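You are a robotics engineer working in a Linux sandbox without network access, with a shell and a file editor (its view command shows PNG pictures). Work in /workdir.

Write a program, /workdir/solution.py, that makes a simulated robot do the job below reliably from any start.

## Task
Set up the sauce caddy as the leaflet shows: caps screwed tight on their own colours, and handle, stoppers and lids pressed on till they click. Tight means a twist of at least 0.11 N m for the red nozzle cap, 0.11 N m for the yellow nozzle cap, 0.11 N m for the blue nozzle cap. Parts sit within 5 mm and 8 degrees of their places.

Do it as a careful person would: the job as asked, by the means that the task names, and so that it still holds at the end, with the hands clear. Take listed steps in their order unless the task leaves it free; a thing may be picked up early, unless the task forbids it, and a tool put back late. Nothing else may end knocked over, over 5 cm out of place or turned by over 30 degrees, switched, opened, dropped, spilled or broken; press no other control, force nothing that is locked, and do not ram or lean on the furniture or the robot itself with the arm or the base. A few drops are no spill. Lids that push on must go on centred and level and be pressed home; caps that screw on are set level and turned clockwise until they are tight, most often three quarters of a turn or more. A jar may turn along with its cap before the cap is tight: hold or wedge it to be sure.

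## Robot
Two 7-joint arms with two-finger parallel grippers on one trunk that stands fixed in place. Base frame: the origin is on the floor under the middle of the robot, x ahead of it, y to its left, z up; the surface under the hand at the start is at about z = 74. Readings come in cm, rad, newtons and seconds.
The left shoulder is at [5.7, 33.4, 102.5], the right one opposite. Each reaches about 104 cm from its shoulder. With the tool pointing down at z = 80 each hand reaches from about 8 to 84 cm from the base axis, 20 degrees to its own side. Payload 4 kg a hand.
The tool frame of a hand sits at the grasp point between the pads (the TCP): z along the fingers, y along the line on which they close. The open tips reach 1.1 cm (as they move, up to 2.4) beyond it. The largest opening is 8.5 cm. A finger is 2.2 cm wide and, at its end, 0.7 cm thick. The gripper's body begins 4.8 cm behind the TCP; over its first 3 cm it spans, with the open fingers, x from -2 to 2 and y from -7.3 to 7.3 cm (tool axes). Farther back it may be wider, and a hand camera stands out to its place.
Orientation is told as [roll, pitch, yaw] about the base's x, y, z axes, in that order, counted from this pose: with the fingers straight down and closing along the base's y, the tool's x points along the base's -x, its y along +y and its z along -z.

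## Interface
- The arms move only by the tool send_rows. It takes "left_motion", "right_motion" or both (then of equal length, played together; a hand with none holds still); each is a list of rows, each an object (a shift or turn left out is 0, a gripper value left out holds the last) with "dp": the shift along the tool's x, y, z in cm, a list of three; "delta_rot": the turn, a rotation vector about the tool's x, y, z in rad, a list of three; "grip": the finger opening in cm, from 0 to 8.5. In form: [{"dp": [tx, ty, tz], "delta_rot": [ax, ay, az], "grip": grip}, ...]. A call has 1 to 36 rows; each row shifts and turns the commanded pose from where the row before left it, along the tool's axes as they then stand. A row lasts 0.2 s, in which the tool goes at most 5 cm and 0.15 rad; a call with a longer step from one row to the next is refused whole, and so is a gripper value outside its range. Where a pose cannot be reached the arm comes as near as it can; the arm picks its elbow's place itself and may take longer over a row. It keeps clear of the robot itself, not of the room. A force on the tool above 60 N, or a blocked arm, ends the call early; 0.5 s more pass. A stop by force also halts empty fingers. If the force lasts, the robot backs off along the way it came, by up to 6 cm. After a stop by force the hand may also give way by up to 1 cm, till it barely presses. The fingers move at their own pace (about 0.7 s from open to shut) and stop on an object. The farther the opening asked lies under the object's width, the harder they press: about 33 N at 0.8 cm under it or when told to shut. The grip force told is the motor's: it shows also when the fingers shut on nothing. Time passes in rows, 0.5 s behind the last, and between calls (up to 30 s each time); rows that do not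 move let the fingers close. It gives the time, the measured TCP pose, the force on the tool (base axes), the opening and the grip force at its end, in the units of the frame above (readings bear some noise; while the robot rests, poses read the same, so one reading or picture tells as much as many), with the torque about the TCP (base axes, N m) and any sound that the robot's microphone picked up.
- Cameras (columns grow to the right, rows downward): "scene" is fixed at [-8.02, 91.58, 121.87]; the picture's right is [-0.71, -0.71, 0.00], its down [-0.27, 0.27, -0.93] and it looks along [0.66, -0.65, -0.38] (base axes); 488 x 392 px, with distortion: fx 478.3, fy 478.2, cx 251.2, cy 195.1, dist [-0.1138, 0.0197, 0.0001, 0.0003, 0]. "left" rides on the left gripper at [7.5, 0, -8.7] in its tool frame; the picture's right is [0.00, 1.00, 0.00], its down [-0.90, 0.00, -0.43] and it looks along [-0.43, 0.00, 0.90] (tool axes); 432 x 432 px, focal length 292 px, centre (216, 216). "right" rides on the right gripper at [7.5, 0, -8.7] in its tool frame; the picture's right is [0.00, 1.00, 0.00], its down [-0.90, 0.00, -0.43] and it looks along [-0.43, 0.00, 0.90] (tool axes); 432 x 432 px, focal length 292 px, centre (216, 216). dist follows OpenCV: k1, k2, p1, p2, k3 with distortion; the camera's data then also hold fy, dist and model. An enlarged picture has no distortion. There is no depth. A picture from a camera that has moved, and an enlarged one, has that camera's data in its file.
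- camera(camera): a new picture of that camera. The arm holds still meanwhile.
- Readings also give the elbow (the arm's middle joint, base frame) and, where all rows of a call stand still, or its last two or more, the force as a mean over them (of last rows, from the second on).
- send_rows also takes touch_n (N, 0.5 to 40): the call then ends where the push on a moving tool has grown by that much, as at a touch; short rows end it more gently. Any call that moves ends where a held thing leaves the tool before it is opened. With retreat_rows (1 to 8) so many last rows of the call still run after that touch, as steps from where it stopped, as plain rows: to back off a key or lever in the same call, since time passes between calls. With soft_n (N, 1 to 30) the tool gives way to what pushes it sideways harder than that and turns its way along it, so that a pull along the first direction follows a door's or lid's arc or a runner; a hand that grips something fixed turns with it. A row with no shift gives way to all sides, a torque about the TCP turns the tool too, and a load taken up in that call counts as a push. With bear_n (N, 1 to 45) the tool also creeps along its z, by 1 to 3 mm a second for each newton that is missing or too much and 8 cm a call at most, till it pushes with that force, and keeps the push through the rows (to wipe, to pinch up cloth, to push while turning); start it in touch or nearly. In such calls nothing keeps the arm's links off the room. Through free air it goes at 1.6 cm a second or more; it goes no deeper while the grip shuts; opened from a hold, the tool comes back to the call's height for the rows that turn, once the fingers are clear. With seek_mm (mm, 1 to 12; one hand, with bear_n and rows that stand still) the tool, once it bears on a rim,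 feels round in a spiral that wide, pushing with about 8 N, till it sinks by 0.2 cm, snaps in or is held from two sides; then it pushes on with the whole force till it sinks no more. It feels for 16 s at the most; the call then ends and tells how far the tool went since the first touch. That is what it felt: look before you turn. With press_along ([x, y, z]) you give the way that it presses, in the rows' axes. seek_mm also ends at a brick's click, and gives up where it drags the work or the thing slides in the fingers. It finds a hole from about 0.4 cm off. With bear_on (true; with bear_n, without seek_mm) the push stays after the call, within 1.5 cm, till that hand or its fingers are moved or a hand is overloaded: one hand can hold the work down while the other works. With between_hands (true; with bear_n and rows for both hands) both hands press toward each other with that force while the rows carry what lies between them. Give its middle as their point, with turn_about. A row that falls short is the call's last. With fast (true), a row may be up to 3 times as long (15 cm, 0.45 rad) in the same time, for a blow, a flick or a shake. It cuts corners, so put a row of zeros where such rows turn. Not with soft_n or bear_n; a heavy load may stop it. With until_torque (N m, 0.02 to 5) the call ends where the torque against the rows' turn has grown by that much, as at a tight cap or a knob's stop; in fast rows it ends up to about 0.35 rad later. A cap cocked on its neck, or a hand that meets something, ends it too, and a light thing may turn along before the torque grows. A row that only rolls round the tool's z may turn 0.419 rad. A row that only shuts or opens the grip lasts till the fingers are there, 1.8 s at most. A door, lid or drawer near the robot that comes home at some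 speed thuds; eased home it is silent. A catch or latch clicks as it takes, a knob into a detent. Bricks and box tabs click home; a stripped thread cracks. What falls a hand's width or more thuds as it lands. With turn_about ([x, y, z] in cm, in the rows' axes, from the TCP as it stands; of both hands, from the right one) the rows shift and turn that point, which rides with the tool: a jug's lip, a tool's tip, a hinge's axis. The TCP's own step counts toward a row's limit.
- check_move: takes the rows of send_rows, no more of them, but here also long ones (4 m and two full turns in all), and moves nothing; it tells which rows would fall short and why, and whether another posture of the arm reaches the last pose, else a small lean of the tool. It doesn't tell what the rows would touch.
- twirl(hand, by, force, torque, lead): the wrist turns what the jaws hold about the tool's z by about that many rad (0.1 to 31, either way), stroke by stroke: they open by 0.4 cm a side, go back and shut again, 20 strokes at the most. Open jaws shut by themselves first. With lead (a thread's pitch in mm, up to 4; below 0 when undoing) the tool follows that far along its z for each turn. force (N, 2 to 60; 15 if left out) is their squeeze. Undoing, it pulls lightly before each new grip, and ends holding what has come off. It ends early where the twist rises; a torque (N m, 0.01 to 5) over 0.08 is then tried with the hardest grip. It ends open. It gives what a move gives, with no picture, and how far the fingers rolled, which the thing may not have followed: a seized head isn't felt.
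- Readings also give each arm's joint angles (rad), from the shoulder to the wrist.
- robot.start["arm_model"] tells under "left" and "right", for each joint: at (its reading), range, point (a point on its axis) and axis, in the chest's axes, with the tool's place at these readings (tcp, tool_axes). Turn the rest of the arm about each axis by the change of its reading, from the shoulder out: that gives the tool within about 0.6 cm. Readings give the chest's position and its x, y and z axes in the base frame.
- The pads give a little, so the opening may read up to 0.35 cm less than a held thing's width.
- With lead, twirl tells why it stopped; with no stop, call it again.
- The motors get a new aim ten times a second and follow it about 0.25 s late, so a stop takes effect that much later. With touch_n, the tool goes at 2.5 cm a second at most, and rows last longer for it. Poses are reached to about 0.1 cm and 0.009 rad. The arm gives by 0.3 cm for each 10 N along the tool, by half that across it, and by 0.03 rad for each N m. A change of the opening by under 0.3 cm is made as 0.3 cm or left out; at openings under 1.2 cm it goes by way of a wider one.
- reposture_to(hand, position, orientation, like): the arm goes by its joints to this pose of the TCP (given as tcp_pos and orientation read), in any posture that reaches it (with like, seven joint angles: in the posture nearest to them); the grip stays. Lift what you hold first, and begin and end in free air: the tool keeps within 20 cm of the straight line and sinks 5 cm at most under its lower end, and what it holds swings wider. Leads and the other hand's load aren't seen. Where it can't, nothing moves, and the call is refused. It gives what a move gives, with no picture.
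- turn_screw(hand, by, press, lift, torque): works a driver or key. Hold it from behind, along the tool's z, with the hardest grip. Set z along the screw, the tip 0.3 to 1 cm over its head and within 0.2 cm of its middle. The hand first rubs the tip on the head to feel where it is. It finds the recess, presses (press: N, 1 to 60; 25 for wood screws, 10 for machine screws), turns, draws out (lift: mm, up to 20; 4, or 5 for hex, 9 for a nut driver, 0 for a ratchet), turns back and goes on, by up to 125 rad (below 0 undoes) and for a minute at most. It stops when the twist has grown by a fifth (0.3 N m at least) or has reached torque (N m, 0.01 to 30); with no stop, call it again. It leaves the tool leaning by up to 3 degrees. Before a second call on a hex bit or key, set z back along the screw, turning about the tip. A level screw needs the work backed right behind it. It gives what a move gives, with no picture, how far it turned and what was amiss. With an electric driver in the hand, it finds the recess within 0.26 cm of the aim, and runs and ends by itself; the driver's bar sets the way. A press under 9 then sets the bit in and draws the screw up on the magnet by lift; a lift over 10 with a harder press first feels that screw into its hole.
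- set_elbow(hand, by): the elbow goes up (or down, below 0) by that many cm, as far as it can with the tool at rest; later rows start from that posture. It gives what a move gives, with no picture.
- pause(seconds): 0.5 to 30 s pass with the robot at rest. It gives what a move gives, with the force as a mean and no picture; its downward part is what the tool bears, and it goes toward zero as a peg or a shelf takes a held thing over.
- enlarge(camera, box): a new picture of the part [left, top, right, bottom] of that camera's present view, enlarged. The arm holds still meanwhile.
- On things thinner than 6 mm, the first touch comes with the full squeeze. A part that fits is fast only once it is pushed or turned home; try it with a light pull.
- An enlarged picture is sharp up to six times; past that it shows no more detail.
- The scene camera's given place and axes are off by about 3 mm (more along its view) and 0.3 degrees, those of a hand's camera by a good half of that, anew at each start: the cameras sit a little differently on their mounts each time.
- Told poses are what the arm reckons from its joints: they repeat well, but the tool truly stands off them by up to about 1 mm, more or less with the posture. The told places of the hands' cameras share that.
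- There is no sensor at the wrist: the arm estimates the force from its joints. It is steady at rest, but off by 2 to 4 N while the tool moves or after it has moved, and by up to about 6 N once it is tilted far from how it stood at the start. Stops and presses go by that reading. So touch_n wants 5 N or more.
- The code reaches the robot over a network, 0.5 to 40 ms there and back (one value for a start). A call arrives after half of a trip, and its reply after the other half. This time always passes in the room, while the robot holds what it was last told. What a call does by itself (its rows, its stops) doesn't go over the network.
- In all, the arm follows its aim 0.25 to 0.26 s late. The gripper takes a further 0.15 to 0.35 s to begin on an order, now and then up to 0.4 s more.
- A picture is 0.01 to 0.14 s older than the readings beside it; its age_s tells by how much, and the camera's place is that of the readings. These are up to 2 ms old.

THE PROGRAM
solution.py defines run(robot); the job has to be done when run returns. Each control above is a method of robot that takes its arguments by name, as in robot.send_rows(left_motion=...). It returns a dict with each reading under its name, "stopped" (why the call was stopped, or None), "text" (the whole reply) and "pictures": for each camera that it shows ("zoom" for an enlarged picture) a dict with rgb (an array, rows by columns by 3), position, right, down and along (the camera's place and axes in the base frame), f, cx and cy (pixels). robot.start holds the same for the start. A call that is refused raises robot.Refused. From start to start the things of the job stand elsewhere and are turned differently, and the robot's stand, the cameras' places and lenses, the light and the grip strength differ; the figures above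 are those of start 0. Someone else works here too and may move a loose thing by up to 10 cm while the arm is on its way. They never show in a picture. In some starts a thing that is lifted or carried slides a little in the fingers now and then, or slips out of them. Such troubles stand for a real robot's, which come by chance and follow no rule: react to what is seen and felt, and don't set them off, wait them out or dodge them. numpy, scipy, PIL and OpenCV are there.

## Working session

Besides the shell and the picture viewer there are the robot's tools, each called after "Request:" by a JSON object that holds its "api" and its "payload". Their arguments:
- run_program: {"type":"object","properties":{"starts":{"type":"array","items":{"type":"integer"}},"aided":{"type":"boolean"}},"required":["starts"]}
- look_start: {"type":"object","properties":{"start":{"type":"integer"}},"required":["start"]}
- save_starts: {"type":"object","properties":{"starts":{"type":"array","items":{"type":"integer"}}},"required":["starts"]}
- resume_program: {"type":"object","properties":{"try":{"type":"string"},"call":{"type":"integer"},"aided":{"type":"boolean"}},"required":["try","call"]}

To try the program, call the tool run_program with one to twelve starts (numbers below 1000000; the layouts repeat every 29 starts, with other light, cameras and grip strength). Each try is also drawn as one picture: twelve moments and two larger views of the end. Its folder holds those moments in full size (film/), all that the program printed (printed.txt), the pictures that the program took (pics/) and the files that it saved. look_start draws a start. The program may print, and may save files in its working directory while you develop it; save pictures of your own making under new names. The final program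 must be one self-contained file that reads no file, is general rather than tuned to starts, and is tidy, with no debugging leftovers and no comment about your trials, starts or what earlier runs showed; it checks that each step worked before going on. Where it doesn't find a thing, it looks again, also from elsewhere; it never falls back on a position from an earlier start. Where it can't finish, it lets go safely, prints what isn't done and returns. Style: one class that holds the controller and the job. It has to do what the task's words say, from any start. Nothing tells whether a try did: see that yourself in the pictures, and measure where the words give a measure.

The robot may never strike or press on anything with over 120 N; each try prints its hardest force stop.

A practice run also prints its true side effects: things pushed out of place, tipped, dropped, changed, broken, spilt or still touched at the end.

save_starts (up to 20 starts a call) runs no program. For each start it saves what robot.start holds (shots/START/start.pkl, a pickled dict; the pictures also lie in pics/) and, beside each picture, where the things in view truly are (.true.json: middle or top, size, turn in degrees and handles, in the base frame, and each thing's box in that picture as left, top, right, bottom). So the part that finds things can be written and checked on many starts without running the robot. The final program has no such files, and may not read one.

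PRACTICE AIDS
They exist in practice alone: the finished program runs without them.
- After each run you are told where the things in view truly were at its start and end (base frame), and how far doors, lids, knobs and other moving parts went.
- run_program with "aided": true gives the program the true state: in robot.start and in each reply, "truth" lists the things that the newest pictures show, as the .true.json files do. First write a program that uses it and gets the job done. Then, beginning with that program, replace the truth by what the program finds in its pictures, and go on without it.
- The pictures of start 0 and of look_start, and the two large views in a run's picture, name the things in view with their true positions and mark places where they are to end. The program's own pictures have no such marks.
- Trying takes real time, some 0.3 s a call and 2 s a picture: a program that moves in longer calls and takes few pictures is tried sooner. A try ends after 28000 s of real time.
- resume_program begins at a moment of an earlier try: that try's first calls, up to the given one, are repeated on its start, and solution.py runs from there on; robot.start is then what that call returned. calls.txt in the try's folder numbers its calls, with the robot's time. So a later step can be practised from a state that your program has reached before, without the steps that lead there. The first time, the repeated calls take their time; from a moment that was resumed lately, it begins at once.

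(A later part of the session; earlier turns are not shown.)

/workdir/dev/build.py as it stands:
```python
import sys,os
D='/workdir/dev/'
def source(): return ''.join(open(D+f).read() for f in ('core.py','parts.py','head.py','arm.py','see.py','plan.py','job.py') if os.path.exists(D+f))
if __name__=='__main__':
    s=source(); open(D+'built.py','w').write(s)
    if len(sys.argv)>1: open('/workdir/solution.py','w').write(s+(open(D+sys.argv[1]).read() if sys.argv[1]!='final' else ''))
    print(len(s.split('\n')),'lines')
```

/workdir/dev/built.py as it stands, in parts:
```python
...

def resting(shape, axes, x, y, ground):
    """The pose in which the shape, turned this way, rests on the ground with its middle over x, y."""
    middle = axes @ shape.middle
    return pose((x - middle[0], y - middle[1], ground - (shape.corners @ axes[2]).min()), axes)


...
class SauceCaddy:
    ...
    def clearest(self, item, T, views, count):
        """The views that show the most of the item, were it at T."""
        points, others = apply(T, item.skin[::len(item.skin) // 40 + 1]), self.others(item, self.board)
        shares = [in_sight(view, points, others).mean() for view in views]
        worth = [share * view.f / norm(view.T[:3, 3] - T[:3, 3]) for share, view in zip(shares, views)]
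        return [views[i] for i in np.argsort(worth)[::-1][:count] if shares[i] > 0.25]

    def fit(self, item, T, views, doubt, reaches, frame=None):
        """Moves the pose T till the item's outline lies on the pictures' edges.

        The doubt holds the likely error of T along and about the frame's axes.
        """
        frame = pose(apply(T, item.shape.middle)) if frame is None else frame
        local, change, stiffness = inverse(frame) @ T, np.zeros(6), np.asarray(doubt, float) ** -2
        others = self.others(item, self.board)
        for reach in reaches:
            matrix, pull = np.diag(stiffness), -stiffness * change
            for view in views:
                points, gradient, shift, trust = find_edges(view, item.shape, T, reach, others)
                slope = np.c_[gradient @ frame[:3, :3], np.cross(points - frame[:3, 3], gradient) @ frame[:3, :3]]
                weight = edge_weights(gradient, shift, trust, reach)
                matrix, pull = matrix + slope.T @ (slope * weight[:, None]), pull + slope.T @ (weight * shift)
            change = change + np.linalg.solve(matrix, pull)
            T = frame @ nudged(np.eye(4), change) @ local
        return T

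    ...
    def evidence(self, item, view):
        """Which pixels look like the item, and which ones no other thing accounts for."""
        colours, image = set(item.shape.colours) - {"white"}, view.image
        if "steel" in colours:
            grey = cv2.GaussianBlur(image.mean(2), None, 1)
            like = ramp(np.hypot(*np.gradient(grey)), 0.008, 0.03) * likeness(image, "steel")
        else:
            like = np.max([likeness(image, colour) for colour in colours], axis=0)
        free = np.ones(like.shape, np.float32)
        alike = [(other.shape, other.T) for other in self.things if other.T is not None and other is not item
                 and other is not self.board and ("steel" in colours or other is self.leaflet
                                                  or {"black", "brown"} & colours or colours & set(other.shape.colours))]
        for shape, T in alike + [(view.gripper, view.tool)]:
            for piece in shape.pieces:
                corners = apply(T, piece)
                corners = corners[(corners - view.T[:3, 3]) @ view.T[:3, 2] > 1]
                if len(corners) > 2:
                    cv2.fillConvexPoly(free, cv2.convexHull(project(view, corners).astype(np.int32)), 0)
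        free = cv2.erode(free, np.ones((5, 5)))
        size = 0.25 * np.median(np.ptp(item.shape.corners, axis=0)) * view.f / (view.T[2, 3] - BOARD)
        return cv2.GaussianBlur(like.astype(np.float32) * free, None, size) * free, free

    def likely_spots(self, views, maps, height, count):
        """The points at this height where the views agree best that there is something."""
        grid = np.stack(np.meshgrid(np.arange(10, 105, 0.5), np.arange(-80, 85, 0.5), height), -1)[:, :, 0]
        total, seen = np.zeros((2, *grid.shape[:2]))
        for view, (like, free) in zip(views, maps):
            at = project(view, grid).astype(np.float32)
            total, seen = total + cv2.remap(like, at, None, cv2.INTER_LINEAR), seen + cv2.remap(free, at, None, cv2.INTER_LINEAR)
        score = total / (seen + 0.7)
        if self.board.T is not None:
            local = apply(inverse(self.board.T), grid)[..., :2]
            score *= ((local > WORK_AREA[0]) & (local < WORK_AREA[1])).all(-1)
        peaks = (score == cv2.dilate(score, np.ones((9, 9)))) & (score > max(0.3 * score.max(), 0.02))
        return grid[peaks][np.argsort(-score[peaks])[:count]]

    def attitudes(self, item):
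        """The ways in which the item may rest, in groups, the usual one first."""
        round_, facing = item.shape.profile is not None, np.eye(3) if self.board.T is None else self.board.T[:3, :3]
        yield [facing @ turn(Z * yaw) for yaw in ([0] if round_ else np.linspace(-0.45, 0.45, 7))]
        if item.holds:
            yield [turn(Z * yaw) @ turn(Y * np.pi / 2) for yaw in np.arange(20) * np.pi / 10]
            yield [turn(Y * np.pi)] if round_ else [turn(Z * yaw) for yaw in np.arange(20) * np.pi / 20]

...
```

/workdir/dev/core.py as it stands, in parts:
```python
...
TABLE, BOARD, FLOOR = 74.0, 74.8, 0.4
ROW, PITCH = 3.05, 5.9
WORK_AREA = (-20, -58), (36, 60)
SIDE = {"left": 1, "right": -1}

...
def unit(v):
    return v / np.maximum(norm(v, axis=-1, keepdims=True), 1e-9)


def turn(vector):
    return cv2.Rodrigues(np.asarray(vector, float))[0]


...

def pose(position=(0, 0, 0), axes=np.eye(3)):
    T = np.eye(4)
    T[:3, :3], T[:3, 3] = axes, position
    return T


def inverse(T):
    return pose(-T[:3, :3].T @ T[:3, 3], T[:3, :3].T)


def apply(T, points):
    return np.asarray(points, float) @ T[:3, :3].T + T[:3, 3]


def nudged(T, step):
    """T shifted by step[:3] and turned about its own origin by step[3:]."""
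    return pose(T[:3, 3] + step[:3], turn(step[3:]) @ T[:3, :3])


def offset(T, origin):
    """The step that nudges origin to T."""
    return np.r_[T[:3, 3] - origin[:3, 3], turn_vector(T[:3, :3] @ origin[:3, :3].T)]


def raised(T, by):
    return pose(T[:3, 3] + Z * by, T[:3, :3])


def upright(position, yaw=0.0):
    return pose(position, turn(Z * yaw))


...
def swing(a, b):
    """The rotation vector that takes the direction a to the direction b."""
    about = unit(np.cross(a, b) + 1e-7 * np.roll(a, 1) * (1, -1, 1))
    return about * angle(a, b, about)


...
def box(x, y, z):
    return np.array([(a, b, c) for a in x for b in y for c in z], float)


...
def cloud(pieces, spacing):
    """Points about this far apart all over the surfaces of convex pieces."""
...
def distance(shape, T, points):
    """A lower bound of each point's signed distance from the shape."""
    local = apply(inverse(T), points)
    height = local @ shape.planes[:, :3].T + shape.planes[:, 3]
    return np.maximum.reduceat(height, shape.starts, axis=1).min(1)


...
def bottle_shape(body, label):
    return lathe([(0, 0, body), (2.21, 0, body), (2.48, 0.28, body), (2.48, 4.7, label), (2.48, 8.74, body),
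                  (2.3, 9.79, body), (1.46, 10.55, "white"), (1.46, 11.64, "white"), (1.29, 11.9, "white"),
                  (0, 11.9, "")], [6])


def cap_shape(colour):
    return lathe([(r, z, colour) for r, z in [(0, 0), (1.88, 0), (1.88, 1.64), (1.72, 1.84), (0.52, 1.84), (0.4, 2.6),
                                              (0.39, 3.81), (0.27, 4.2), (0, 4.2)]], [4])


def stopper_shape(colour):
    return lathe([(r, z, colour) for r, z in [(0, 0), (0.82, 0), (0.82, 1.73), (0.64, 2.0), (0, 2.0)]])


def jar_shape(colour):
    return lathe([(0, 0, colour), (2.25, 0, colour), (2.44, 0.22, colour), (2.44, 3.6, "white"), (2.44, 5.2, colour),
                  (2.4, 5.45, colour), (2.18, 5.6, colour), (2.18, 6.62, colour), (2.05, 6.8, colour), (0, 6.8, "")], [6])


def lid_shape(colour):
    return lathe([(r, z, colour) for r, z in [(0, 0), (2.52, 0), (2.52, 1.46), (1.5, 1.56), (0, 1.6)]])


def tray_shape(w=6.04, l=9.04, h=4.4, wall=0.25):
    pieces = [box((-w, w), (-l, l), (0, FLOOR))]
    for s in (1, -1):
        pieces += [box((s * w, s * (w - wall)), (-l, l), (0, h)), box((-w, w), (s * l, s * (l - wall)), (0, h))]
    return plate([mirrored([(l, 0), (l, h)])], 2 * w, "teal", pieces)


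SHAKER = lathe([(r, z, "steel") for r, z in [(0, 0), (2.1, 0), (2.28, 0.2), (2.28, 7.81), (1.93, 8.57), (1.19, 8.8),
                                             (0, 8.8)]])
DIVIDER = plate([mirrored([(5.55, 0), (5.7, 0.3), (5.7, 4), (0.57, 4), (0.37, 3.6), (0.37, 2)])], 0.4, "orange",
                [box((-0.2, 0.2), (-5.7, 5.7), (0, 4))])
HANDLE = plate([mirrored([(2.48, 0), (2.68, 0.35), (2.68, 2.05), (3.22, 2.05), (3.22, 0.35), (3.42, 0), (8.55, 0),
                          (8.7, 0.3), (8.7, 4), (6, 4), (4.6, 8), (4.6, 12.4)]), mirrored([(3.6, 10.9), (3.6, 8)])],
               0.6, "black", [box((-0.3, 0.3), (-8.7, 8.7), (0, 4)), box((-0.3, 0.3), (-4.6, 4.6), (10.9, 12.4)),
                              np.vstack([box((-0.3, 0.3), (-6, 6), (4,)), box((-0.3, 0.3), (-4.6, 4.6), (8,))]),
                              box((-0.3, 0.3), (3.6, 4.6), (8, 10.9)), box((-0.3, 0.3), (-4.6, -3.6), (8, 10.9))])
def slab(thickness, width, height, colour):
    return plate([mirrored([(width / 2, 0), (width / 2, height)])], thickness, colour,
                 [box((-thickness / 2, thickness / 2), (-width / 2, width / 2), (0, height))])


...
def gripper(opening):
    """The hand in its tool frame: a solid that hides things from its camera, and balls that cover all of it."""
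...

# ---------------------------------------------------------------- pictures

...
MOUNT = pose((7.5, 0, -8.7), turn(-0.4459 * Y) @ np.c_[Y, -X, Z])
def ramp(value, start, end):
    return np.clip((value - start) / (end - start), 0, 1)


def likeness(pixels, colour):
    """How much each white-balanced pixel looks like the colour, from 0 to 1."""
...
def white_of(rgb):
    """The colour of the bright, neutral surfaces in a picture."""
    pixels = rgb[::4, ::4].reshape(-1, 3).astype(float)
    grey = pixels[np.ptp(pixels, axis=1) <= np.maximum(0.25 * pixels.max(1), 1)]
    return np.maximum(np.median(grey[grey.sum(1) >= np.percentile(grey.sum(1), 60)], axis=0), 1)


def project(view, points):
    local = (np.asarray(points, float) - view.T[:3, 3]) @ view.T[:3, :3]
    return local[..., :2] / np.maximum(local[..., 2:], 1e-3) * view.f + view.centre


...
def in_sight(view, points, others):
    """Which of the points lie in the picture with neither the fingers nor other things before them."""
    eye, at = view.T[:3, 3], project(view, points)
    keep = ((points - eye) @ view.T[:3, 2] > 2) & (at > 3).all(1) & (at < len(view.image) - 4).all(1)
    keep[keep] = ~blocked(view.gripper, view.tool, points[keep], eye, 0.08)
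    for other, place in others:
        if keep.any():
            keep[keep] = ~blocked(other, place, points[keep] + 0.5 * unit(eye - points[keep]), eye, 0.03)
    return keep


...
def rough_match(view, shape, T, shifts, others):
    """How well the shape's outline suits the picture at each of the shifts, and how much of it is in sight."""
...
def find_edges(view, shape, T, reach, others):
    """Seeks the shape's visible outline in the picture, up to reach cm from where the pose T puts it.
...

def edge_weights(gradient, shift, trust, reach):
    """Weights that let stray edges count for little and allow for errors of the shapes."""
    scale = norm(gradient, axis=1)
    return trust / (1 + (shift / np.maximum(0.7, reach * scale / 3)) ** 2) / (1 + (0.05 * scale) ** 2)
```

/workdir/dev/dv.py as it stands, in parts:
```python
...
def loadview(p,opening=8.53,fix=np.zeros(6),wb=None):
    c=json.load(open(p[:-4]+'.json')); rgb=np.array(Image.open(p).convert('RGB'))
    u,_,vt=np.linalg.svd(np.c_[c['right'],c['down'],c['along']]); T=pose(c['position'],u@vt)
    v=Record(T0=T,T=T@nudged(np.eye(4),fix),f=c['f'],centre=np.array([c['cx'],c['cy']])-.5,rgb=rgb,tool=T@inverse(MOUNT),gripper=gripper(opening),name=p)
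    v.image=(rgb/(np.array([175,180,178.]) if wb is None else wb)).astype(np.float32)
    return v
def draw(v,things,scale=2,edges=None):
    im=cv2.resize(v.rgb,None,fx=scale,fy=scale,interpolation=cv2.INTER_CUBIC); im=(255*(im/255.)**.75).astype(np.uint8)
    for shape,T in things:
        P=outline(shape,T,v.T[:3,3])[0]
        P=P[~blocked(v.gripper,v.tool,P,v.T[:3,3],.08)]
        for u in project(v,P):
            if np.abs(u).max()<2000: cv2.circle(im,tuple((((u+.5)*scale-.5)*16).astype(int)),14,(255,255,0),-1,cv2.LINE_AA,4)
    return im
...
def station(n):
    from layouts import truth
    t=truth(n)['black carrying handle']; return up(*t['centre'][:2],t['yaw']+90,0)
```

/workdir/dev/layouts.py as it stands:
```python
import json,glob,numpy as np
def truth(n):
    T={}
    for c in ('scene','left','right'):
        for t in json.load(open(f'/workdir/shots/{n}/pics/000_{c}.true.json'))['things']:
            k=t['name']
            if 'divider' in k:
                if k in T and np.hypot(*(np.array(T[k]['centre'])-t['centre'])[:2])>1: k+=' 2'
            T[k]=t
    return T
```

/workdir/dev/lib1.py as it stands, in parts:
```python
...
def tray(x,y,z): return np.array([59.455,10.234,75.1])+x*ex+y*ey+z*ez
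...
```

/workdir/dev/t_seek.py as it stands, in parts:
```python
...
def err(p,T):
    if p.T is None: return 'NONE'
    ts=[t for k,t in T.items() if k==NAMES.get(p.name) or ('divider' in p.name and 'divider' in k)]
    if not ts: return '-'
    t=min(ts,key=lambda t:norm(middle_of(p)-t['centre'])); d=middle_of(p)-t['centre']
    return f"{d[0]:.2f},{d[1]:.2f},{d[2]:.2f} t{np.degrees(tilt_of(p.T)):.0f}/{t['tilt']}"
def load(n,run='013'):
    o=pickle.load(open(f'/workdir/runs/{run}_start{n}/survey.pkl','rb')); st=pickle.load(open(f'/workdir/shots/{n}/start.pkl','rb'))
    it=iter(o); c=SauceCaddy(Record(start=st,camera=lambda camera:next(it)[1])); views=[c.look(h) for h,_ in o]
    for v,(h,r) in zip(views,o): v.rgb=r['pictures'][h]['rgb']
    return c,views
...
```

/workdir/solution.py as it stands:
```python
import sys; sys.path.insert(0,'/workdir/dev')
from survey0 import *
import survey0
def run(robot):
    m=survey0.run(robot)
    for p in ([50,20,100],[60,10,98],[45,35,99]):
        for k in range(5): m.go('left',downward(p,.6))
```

```bash
cd /workdir/dev; cp see.py see_old.txt; cat > parts.py <<'E'


# ---------------------------------------------------------------- the job's things

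def thing(name, shape, holds=(), base=None, seat=(0, 0, 0), yaw=0.0, entry=4.0):
    """Something on the table, at the pose T once it is found.

    Each hold is a width, the lowest height of the pads and how far tilted fingers may pass the middle.
    The seat is the thing's place on its base, and the entry is how deep it goes in there.
    """
    return Record(name=name, shape=shape, skin=cloud(shape.pieces, 0.6), holds=holds, base=base, entry=entry,
                  seat=upright(seat, yaw), T=None, mounted=False, clicked=False, done=False)


def leaflet_steps(tray):
    """The parts in the leaflet's order. The tray's x points to its back row and its y to the left."""
    sauces = [("peanut", "tan", "yellow", 0), ("chilli", "red", "red", PITCH), ("soy", "brown", "blue", -PITCH)]
    toppings = [("green", PITCH), ("pink", -PITCH)]
    dividers = [thing(f"{side} divider", DIVIDER, [(0.4, 2.1, 0)], tray, (0, y / 2, FLOOR), np.pi / 2)
                for side, y in (("left", PITCH), ("right", -PITCH))]
    handle = thing("handle", HANDLE, [(0.6, 10.5, 0)], tray, (0, 0, FLOOR))
    bottles = [thing(f"{sauce} bottle", bottle_shape(body, colour), [(2.92, 10.7, 0.5), (4.96, 7, 1.4), (4.96, 7, 0.6)],
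                     tray, (ROW, y, FLOOR)) for sauce, body, colour, y in sauces]
    caps = [thing(f"{colour} cap", cap_shape(colour), [(3.78, 0.3, 0.5)], bottle, (0, 0, 10.9), entry=1.1)
            for bottle, (_, _, colour, _) in zip(bottles, sauces)]
    stoppers = [thing(f"{colour} stopper", stopper_shape(colour), [(1.65, 0.35, 0.6)], cap, (0, 0, 2.75), entry=1.5)
                for cap, (_, _, colour, _) in zip(caps, sauces)]
    shaker = thing("shaker", SHAKER, [(4.56, 6.2, 0.6), (4.56, 4.6, 1.4)], tray, (-ROW, 0, FLOOR))
    jars = [thing(f"{colour} jar", jar_shape(colour), [(4.88, 4.3, 1.0), (4.36, 5.7, 0.5), (4.88, 3, 1.2)], tray,
                  (-ROW, y, FLOOR)) for colour, y in toppings]
    lids = [thing(f"{colour} lid", lid_shape(colour), [(5.04, 0.3, 0.5)], jar, (0, 0, 5.7), entry=1.2)
            for jar, (colour, _) in zip(jars, toppings)]
    return Record(dividers=dividers, handle=[handle], bottles=bottles, caps=caps, stoppers=stoppers,
                  shaker=[shaker], jars=jars, lids=lids)


def is_round(item):
    return item.shape.profile is not None


def resting(shape, axes, x, y, ground):
    """The pose in which the shape, turned this way, rests on the ground with its middle over x, y."""
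    middle = axes @ shape.middle
    return pose((x - middle[0], y - middle[1], ground - (shape.corners @ axes[2]).min()), axes)


def middle_of(item):
    return apply(item.T, item.shape.middle)


def tilt_of(T):
    return np.arccos(np.clip(T[2, 2], -1, 1))


def leans(T):
    return abs(np.sin(2 * tilt_of(T))) > 0.1


def rest_doubt(T, slack):
    """The likely error of a resting thing's pose along and about the base's axes."""
    return (slack, slack, 0.1, 0.05, 0.05, 0.2) if leans(T) else (slack, slack, 0.02, 0.002, 0.002, 0.2)
E
cat > head.py <<'E'


class SauceCaddy:
    """Finds the caddy's parts with the hand cameras and puts them together."""

    def __init__(self, robot):
        self.robot, self.state = robot, dict(robot.start)
        self.mount_error = {hand: np.zeros(6) for hand in SIDE}
        self.held = dict.fromkeys(SIDE)
        self.random = np.random.default_rng(0)
        self.white = None
        self.board = thing("board", slab(2 * BOARD_SIZE[0], 2 * BOARD_SIZE[1], BOARD - TABLE, "white"))
        self.leaflet = thing("leaflet", slab(0.3, 42, 30, "white"))
        self.tray = thing("tray", tray_shape())
        self.kit = leaflet_steps(self.tray)
        self.parts = [part for step in vars(self.kit).values() for part in step]
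        self.fixtures = []

    def opening(self, hand):
        return float(np.clip(self.state[f"{hand}_gripper_width"], 0, 8.5))

    def known(self, *excluded):
        return [item for item in (self.leaflet, self.tray, *self.parts)
                if item.T is not None and not any(item is other for other in excluded)]

    def others(self, *excluded):
        return [(item.shape, item.T) for item in self.known(*excluded)]

    def stack(self, item):
        """The item with all that is mounted on it."""
        return [item] + [each for part in self.parts if part.mounted and part.base is item for each in self.stack(part)]

    def update(self, item, T):
        """Notes the item's new pose. What is mounted on it goes along."""
        change = T @ inverse(item.T)
        for each in self.stack(item):
            each.T = change @ each.T
E
cat > see.py <<'E'

    # ------------------------------------------------------------ seeing

    def view_of(self, hand, picture):
        u, _, vt = np.linalg.svd(np.c_[picture["right"], picture["down"], picture["along"]])
        told = pose(picture["position"], u @ vt)
        return Record(hand=hand, told=told, T=told @ nudged(np.eye(4), self.mount_error[hand]), f=picture["f"],
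                      centre=np.array([picture["cx"], picture["cy"]]) - 0.5, size=picture["rgb"].shape[1::-1],
                      tool=told @ inverse(MOUNT), gripper=gripper(round(self.opening(hand), 1)),
                      image=(picture["rgb"] / self.white).astype(np.float32))

    def look(self, hand):
        picture = self.robot.camera(camera=hand)["pictures"][hand]
        self.white = white_of(picture["rgb"])
        return self.view_of(hand, picture)

    def clearest(self, item, T, views, count):
        """The views that show the most of the item, were it at T."""
        points, others = apply(T, item.skin[::len(item.skin) // 40 + 1]), self.others(*self.stack(item))
        shares = [in_sight(view, points, others).mean() for view in views]
        worth = [share * view.f / norm(view.T[:3, 3] - T[:3, 3]) for share, view in zip(shares, views)]
        return [views[i] for i in np.argsort(worth)[::-1][:count] if shares[i] > 0.25]

    def hiders(self, item, T):
        """What may hide the item, were it at T."""
        carried = [(each.shape, T @ inverse(item.T) @ each.T) for each in self.stack(item)[1:]]
        return self.others(*self.stack(item)) + carried

    def fit(self, item, T, views, doubt, reaches, frame=None):
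        """Moves the pose T till the item's outline lies on the pictures' edges.

        The doubt holds the likely error of T along and about the frame's axes.
        """
        frame = pose(apply(T, item.shape.middle)) if frame is None else frame
        local, change, stiffness = inverse(frame) @ T, np.zeros(6), np.asarray(doubt, float) ** -2
        for reach in reaches:
            matrix, pull, others = np.diag(stiffness), -stiffness * change, self.hiders(item, T)
            for view in views:
                points, gradient, shift, trust = find_edges(view, item.shape, T, reach, others)
                slope, weight = slopes(points, gradient, frame), edge_weights(gradient, shift, trust, reach)
                matrix, pull = matrix + slope.T @ (slope * weight[:, None]), pull + slope.T @ (weight * shift)
            change = change + np.linalg.solve(matrix, pull)
            T = frame @ nudged(np.eye(4), change) @ local
        return T

    def match(self, item, T, views):
        """The share of the item's visible outline that the pictures confirm at T; nan if too little is in sight."""
        confirmed = []
        for view in views:
            _, gradient, shift, trust = find_edges(view, item.shape, T, 0.2, self.hiders(item, T))
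            confirmed += list((trust > 0.25) & (np.abs(shift) < 0.8 + 0.08 * norm(gradient, axis=1)))
        return np.mean(confirmed) if len(confirmed) >= 15 else np.nan

    def calibrate(self, views):
        """Adjusts the cameras' mounts together with the poses of the things found."""
        items = self.known(self.leaflet)
        near = [self.clearest(item, item.T, views, 8) for item in items]
        for reach in (0.4, 0.3, 0.2, 0.2):
            stiffness = np.concatenate([(0.2, 0.2, 0.2, 0.005, 0.005, 0.005)] * 2
                                       + [rest_doubt(item.T, 1) for item in items]) ** -2
            matrix, pull = np.diag(stiffness), np.zeros(len(stiffness))
            pull[:12] = -stiffness[:12] * np.concatenate(list(self.mount_error.values()))
            for i, item in enumerate(items):
                for view in near[i]:
                    points, gradient, shift, trust = find_edges(view, item.shape, item.T, reach, self.others(item))
                    slope = np.c_[-slopes(points, gradient, view.T), slopes(points, gradient, pose(middle_of(item)))]
                    weight = 0.3 * edge_weights(gradient, shift, trust, reach)
                    at = np.r_[np.arange(6) + 6 * list(SIDE).index(view.hand), np.arange(6) + 6 * i + 12]
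                    matrix[np.ix_(at, at)] += slope.T @ (slope * weight[:, None])
                    pull[at] += slope.T @ (weight * shift)
            changes = np.linalg.solve(matrix, pull).reshape(-1, 6)
            for hand, change in zip(SIDE, changes):
                self.mount_error[hand] = self.mount_error[hand] + change
            for view in views:
                view.T = view.told @ nudged(np.eye(4), self.mount_error[view.hand])
            for item, change in zip(items, changes[2:]):
                frame = pose(middle_of(item))
                item.T = self.settled(item, nudged(frame, change) @ inverse(frame) @ item.T)

    # ------------------------------------------------------------ finding

    def beyond_board(self, point):
        return -10 if self.board.T is None else (np.abs(apply(inverse(self.board.T), point)[:2]) - BOARD_SIZE).max()

    def settled(self, item, T):
        """The pose near T in which the item would be at rest on the board or the table."""
        shape, axes, middle = item.shape, T[:3, :3], apply(T, item.shape.middle)
        sides = [Z, -Z, unit(axes[2] * (1, 1, 0))] if is_round(item) else [Z, X, -X]
        levelling = min((swing(axes @ side, Z) for side in sides), key=norm)
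        beyond = self.beyond_board(middle)
        leaning = norm(levelling) > (0.12 if -1 < beyond < shape.bound else 0.3)
        if not leaning:
            axes = turn(levelling) @ axes
        if is_round(item):
            axes = turn(Z * np.arctan2(axes[1, 2], axes[0, 2])) @ turn(Y * tilt_of(axes))
        return resting(shape, axes, *middle[:2], TABLE if beyond > (-1 if leaning else 0.8) else BOARD)

    def evidence(self, item, view):
        """Which pixels look like the item, and which ones no other thing accounts for."""
        colours, image = set(item.shape.colours) - {"white"}, view.image
        if "steel" in colours:
            grey = cv2.GaussianBlur(image.mean(2), None, 1)
            like = ramp(np.hypot(*np.gradient(grey)), 0.008, 0.03) * likeness(image, "steel")
        else:
            like = np.max([likeness(image, colour) for colour in colours], axis=0)
        alike = [(other.shape, other.T) for other in self.known(*self.stack(item)) if other is self.leaflet
                 or {"steel", "black", "brown"} & colours or colours & set(other.shape.colours)]
        free = np.ones(like.shape, np.float32)
        for shape, T in alike + [(view.gripper, view.tool)]:
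            for piece in shape.pieces:
                corners = apply(T, piece)
                corners = corners[(corners - view.T[:3, 3]) @ view.T[:3, 2] > 1]
                if len(corners) > 2:
                    cv2.fillConvexPoly(free, cv2.convexHull(project(view, corners).astype(np.int32)), 0)
        free = cv2.erode(free, np.ones((5, 5)))
        size = 0.2 * np.median(np.ptp(item.shape.corners, axis=0)) * view.f / (view.T[2, 3] - BOARD)
        return cv2.GaussianBlur(like.astype(np.float32) * free, None, size) * free, free

    def likely_spots(self, views, maps, height, count):
        """The points at this height where the views agree best that there is something."""
        grid = np.stack(np.meshgrid(np.arange(10, 105, 0.5), np.arange(-80, 85, 0.5), height), -1)[:, :, 0]
        total, seen = np.zeros((2, *grid.shape[:2]))
        for view, (like, free) in zip(views, maps):
            at = project(view, grid).astype(np.float32)
            total += cv2.remap(like, at, None, cv2.INTER_LINEAR)
            seen += cv2.remap(free, at, None, cv2.INTER_LINEAR)
        score = total / (seen + 0.7)
        if self.board.T is not None:
            local = apply(inverse(self.board.T), grid)[..., :2]
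            score *= ((local > WORK_AREA[0]) & (local < WORK_AREA[1])).all(-1)
        peaks = (score == cv2.dilate(score, np.ones((9, 9)))) & (score > max(0.2 * score.max(), 0.02))
        return grid[peaks][np.argsort(-score[peaks])[:count]]

    def attitudes(self, item):
        """The ways in which the item may rest, in groups, the usual one first."""
        facing = np.eye(3) if self.board.T is None else self.board.T[:3, :3]
        yield [facing @ turn(Z * yaw) for yaw in ([0] if is_round(item) else np.linspace(-0.45, 0.45, 9))]
        if item.holds:
            yield [turn(Z * yaw) @ turn(Y * np.pi / 2) for yaw in np.arange(20) * np.pi / 10]
            yield [turn(Y * np.pi)] if is_round(item) else [turn(Z * yaw) for yaw in np.arange(20) * np.pi / 20]

    def seek(self, item, views, least=0.55):
        """Searches the views for the item, wherever and however it lies. Returns its pose or None."""
        shape, others, found = item.shape, self.others(*self.stack(item)), [(least, None)]
        maps, shifts = [self.evidence(item, view) for view in views], box(*[np.arange(-2, 2.1, 0.4)] * 2, (0,))
        for rank, group in enumerate(self.attitudes(item)):
            guesses, height = [], apply(resting(shape, group[0], 0, 0, BOARD - 0.3), shape.middle)[2]
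            for x, y, _ in self.likely_spots(views, maps, height, 8 if shape in DULL else 4):
                near = self.clearest(item, resting(shape, group[0], x, y, BOARD), views, 4)
                for axes in group if len(near) > 1 else []:
                    T = self.settled(item, resting(shape, axes, x, y, BOARD))
                    totals, counts = zip(*(rough_match(view, shape, T, shifts, others) for view in near))
                    scores = sum(totals) / (sum(counts) + 15)
                    guesses.append((scores.max(), nudged(T, np.r_[shifts[scores.argmax()], 0, 0, 0]), near))
            for _, T, near in sorted(guesses, key=lambda guess: -guess[0])[:4]:
                T = self.fit(item, T, near, (1, 1, 0.3, 0.1, 0.1, 0.2), (0.8, 0.6, 0.4, 0.3))
                near = self.clearest(item, T, views, 6)
                for reaches in ((0.4, 0.3), (0.2, 0.2)):
                    T = self.settled(item, T)
                    T = self.fit(item, T, near, rest_doubt(T, 1), reaches)
                T = self.settled(item, T)
                if all(distance(other, place, apply(T, item.skin)).min() > -0.5 for other, place in others):
                    found.append((np.nan_to_num(self.match(item, T, near)) - 0.04 * rank, T))
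            quality, T = max(found, key=lambda pair: pair[0])
            if quality > 0.75:
                break
        item.quality = quality
        return T

    def find_furniture(self, views):
        """Starting from the tray, finds the board under it and the leaflet behind it."""
        T = raised(self.tray.T, TABLE - self.tray.T[2, 3])
        self.board.T = self.fit(self.board, T, views, (3, 3, 0.01, 0.001, 0.001, 0.05), (3, 2.5, 2, 1.5, 1, 0.6, 0.4))
        found = []
        for x, y, _ in box((18, 23), np.arange(-16, 17, 5), (0,)):
            for yaw in (-0.13, 0.13):
                T = self.board.T @ pose((x, y, 0.7), turn(Z * yaw) @ turn(Y * 0.43))
                near = self.clearest(self.leaflet, T, views, 5)
                T = self.fit(self.leaflet, T, near, (3, 3, 0.05, 0.002, 0.002, 0.15), (3, 3, 2, 1.5, 1, 0.6, 0.4))
                found.append((np.nan_to_num(self.match(self.leaflet, T, near)), T))
        self.leaflet.quality, self.leaflet.T = max(found, key=lambda pair: pair[0])

    def find_parts(self, views, least):
        """Seeks the parts that are missing, the large ones first."""
        for part in sorted(self.parts, key=lambda part: (part.shape in DULL, -part.shape.bound)):
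            if part.T is None:
                part.T = self.seek(part, views, least)
E
python3 - <<'E'
import re
s=open('/workdir/dev/core.py').read()
s=s.replace("ROW, PITCH = 3.05, 5.9\n","ROW, PITCH = 3.05, 5.9\nBOARD_SIZE = 15.5, 42\n")
s=s.replace("(at < len(view.image) - 4).all(1)","(at + 4 < view.size).all(1)")
s=s.replace('''def edge_weights(''','''def slopes(points, gradient, frame):
    """How the points' shifts in the picture grow with a step along and about the frame's axes."""
    return np.c_[gradient @ frame[:3, :3], np.cross(points - frame[:3, 3], gradient) @ frame[:3, :3]]


def edge_weights(''')
open('/workdir/dev/core.py','w').write(s)
s=open('/workdir/dev/see.py').read()
s=s.replace("8 if shape in DULL else 4","8 if is_dull(item) else 4").replace("(part.shape in DULL, -part.shape.bound)","(is_dull(part), -part.shape.bound)")
open('/workdir/dev/see.py','w').write(s)
s=open('/workdir/dev/parts.py').read()
s=s.replace('''def resting(''','''def is_dull(item):
    return item.shape.colours[0] in ("steel", "black", "brown")


def resting(''')
open('/workdir/dev/parts.py','w').write(s)
s=open('/workdir/dev/dv.py').read()
s=s.replace("gripper=gripper(opening)","gripper=gripper(opening),size=(432,432)")
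open('/workdir/dev/dv.py','w').write(s)
s=open('/workdir/dev/t_seek.py').read()
s=s[:s.index("if __name__")]+'''def report(c,n):
    T=truth(n); b=offset(c.board.T,dv.station(n)@pose((-7,26.5,74)))
    print(n,'tray',round(c.tray.quality,2),'board',b[[0,1,5]].round(2),'leaflet',round(c.leaflet.quality,2),apply(inverse(dv.station(n)),c.leaflet.T[:3,3]).round(1))
    print(' | '.join(f"{p.name} q{p.quality:.2f} {err(p,T)}" for p in c.parts))
if __name__=='__main__':
  for n in map(int,sys.argv[1:]):
    c,views=load(n); t=time.time(); c.tray.T=c.seek(c.tray,views,.4); c.find_furniture(views); t1=time.time()
    c.find_parts(views,.6); t2=time.time(); c.calibrate(views); t3=time.time()
    for p in c.parts:
        if p.T is not None: p.quality=c.match(p,p.T,c.clearest(p,p.T,views,6))
    c.find_parts(views,.4); report(c,n); print('t',np.diff([t,t1,t2,t3,time.time()]).round(),*[(v*[1,1,1,57,57,57]).round(2) for v in c.mount_error.values()])
    dv.grid([dv.draw(v,c.others(),1) for v in [views[i] for i in (1,5,12)]],3).save(f'/tmp/s{n}.png')
'''
open('/workdir/dev/t_seek.py','w').write(s)
E
cd /workdir; python3 dev/build.py; export OMP_NUM_THREADS=1 OPENBLAS_NUM_THREADS=1; (python3 dev/t_seek.py 1 7 14 > /tmp/o1 2>&1 &  python3 dev/t_seek.py 18 15 3 > /tmp/o2 2>&1; wait); cat /tmp/o1 /tmp/o2
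```

```text
715 lines
1 tray 0.84 board [0.06 0.01 0.  ] leaflet 0.53 [13.8 31.3 74.5]
left divider q0.85 0.08,-0.04,0.00 t0/0 | right divider q0.85 0.06,-0.06,0.00 t0/0 | handle q0.80 0.12,-0.07,0.00 t0/0 | peanut bottle q0.77 0.07,0.06,0.05 t0/0 | chilli bottle q0.85 -0.01,0.01,0.05 t0/0 | soy bottle q0.72 0.06,-0.00,0.05 t0/0 | yellow cap q0.86 0.04,-0.00,0.00 t0/0 | red cap q0.79 0.03,-0.02,0.00 t0/0 | blue cap q0.90 0.00,0.06,-0.02 t18/19 | yellow stopper q0.94 0.03,-0.08,0.14 t101/90 | red stopper q1.00 0.06,-0.04,0.00 t0/0 | blue stopper q0.95 -0.12,-0.03,0.14 t101/90 | shaker q0.92 0.04,0.01,0.08 t90/91 | green jar q0.73 0.02,0.00,0.00 t0/0 | pink jar q0.61 -0.01,-0.03,0.00 t0/0 | green lid q1.00 0.01,-0.06,0.00 t0/0 | pink lid q0.93 -
t [ 1. 19.  1.  4.] [-0.06  0.04 -0.22  0.03  0.24 -0.03] [ 0.13 -0.08  0.38  0.   -0.04  0.09]
7 tray 0.54 board [ 0.04 -0.14 -0.  ] leaflet 0.43 [11.8 27.3 74.6]
left divider q0.78 -0.03,-0.10,0.00 t0/0 | right divider q0.82 0.01,-0.07,0.00 t0/0 | handle q0.40 NONE | peanut bottle q0.40 NONE | chilli bottle q0.88 0.08,-0.01,0.05 t0/0 | soy bottle q0.61 0.01,-0.01,0.05 t0/0 | yellow cap q0.77 0.09,-0.04,0.00 t0/0 | red cap q0.89 0.06,0.02,-0.04 t17/18 | blue cap q0.97 0.09,-0.03,-0.04 t23/24 | yellow stopper q1.00 0.06,-0.01,0.00 t0/0 | red stopper q1.00 0.07,-0.01,0.00 t0/0 | blue stopper q1.00 0.09,-0.06,0.00 t0/0 | shaker q0.92 -0.02,-0.00,0.00 t0/0 | green jar q0.68 0.01,-0.06,0.00 t0/0 | pink jar q0.86 -0.05,-0.01,0.04 t90/89 | green lid q0.86 0.06,0.01,0.20 t0/15 | pink lid q0.95 -
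t [ 2. 23.  1. 12.] [ 0.1   0.08 -0.44 -0.13 -0.08  0.06] [ 0.03 -0.02 -0.3   0.05  0.06  0.44]
14 tray 0.73 board [ 0.08  0.23 -0.01] leaflet 0.98 [15.3 30.8 74.4]
left divider q0.77 -0.24,0.04,0.00 t0/0 | right divider q0.93 -0.04,0.16,0.00 t0/0 | handle q0.83 -0.08,0.10,0.00 t0/0 | peanut bottle q0.74 -0.05,0.01,0.05 t0/0 | chilli bottle q0.84 0.02,0.05,0.05 t0/0 | soy bottle q0.83 -0.11,0.05,0.05 t0/0 | yellow cap q0.83 -0.02,0.01,0.00 t0/0 | red cap q0.83 -0.06,0.02,0.00 t0/0 | blue cap q0.97 0.01,0.10,0.05 t22/21 | yellow stopper q1.00 -0.01,0.05,0.00 t0/0 | red stopper q0.99 -0.08,0.09,0.00 t0/0 | blue stopper q0.93 -0.05,0.10,0.00 t0/0 | shaker q0.92 -0.15,0.12,0.00 t0/0 | green jar q0.77 -0.12,0.09,0.00 t0/0 | pink jar q0.67 -0.06,0.08,0.00 t0/0 | green lid q1.00 -0.11,0.07,0.00 t0/0 | pink lid q0.91 -
t [ 1. 23.  1.  5.] [ 0.17 -0.07 -0.22 -0.06  0.18 -0.02] [-0.02 -0.05 -0.03 -0.06 -0.12  0.06]
18 tray 0.54 board [ 0.15  0.07 -0.  ] leaflet 0.48 [11.4 12.6 74.2]
left divider q0.77 -0.01,-0.02,0.00 t0/0 | right divider q0.76 0.02,-0.12,0.00 t0/0 | handle q0.76 0.01,-0.03,0.00 t0/0 | peanut bottle q0.79 0.06,0.02,0.05 t0/0 | chilli bottle q0.81 0.04,-0.09,0.05 t0/0 | soy bottle q0.66 0.00,-0.05,0.05 t0/0 | yellow cap q0.87 -0.03,-0.00,0.00 t0/0 | red cap q0.87 0.04,-0.05,0.00 t0/0 | blue cap q0.85 -0.05,-0.02,0.00 t0/0 | yellow stopper q1.00 -0.03,-0.06,0.00 t0/0 | red stopper q1.00 -0.04,0.01,0.00 t0/0 | blue stopper q0.99 0.05,-0.01,0.00 t0/0 | shaker q0.93 -0.08,-0.03,-0.02 t90/90 | green jar q0.69 -0.05,-0.07,0.00 t0/0 | pink jar q0.54 -0.00,-0.06,0.00 t0/0 | green lid q1.00 0.01,-0.09,0.00 t0/0 | pink lid q0.99 -
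t [ 2. 29.  0. 11.] [ 0.11  0.01 -0.52  0.27  0.09  0.01] [-0.04  0.23 -0.29  0.08  0.11  0.1 ]
15 tray 0.66 board [-0.11 -0.2   0.  ] leaflet 0.96 [13.7 14.8 74.6]
left divider q0.84 -0.09,-0.10,0.00 t0/0 | right divider q0.86 -0.00,-0.11,0.00 t0/0 | handle q0.73 -0.04,-0.11,0.00 t0/0 | peanut bottle q0.77 0.12,-0.05,0.18 t90/91 | chilli bottle q0.82 0.05,0.01,0.05 t0/0 | soy bottle q0.68 -0.02,-0.11,0.05 t0/0 | yellow cap q0.70 0.09,-0.04,0.00 t0/0 | red cap q0.86 0.16,0.03,0.00 t0/0 | blue cap q0.86 0.02,-0.00,-0.00 t19/22 | yellow stopper q1.00 0.03,0.01,0.00 t0/0 | red stopper q1.00 -0.02,-0.10,0.00 t0/0 | blue stopper q0.99 0.12,0.00,0.00 t0/0 | shaker q0.98 -0.08,-0.07,0.00 t0/0 | green jar q0.66 -0.02,-0.09,0.00 t0/0 | pink jar q0.57 -0.06,-0.16,0.00 t0/0 | green lid q0.93 -0.05,-0.03,-0.02 t14/14 | pink lid q0.90 -
t [ 1. 22.  1.  8.] [-0.05 -0.01  0.11 -0.   -0.12  0.03] [ 0.15 -0.11  0.18 -0.05  0.03  0.06]
3 tray 0.61 board [ 0.19  0.26 -0.  ] leaflet 0.83 [15.4 41.9 74.6]
left divider q0.79 -0.05,0.03,0.00 t0/0 | right divider q0.40 NONE | handle q0.82 -0.00,0.03,0.00 t0/0 | peanut bottle q0.40 NONE | chilli bottle q0.98 0.06,0.05,0.08 t90/91 | soy bottle q0.76 0.04,0.04,0.05 t0/0 | yellow cap q0.85 0.01,0.01,0.00 t0/0 | red cap q0.94 0.03,0.05,-0.06 t21/23 | blue cap q0.84 0.01,0.11,0.00 t0/0 | yellow stopper q1.00 -0.01,0.03,0.00 t0/0 | red stopper q0.94 0.01,0.10,0.00 t0/0 | blue stopper q1.00 0.02,-0.02,0.00 t180/0 | shaker q0.95 -0.02,0.03,0.00 t0/0 | green jar q0.68 -0.02,0.09,0.00 t0/0 | pink jar q0.70 -0.01,0.11,0.00 t0/0 | green lid q1.00 -0.02,0.05,0.00 t0/0 | pink lid q0.93 -
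t [ 1. 26.  0.  9.] [-0.2  -0.12  0.17  0.15 -0.14  0.  ] [ 0.08  0.   -0.09 -0.07  0.15 -0.1 ]
```

```bash
cd /workdir; cat > /tmp/v.py <<'E'
import sys; sys.path.insert(0,'/workdir/dev')
from t_seek import *
n=int(sys.argv[1]); c,views=load(n); c.tray.T=c.seek(c.tray,views,.4); c.find_furniture(views); c.find_parts(views,.6); c.calibrate(views)
dv.grid([dv.draw(v,c.others()+[(c.board.shape,c.board.T)],1) for v in [views[int(i)] for i in sys.argv[2:]]],4).save(f'/tmp/s{n}.png')
E
export OMP_NUM_THREADS=1; python3 /tmp/v.py 7 0 1 2 3 5 6 8 12 & python3 /tmp/v.py 3 0 1 2 5 6 8 12 13; wait
```

```text
(no output)
```

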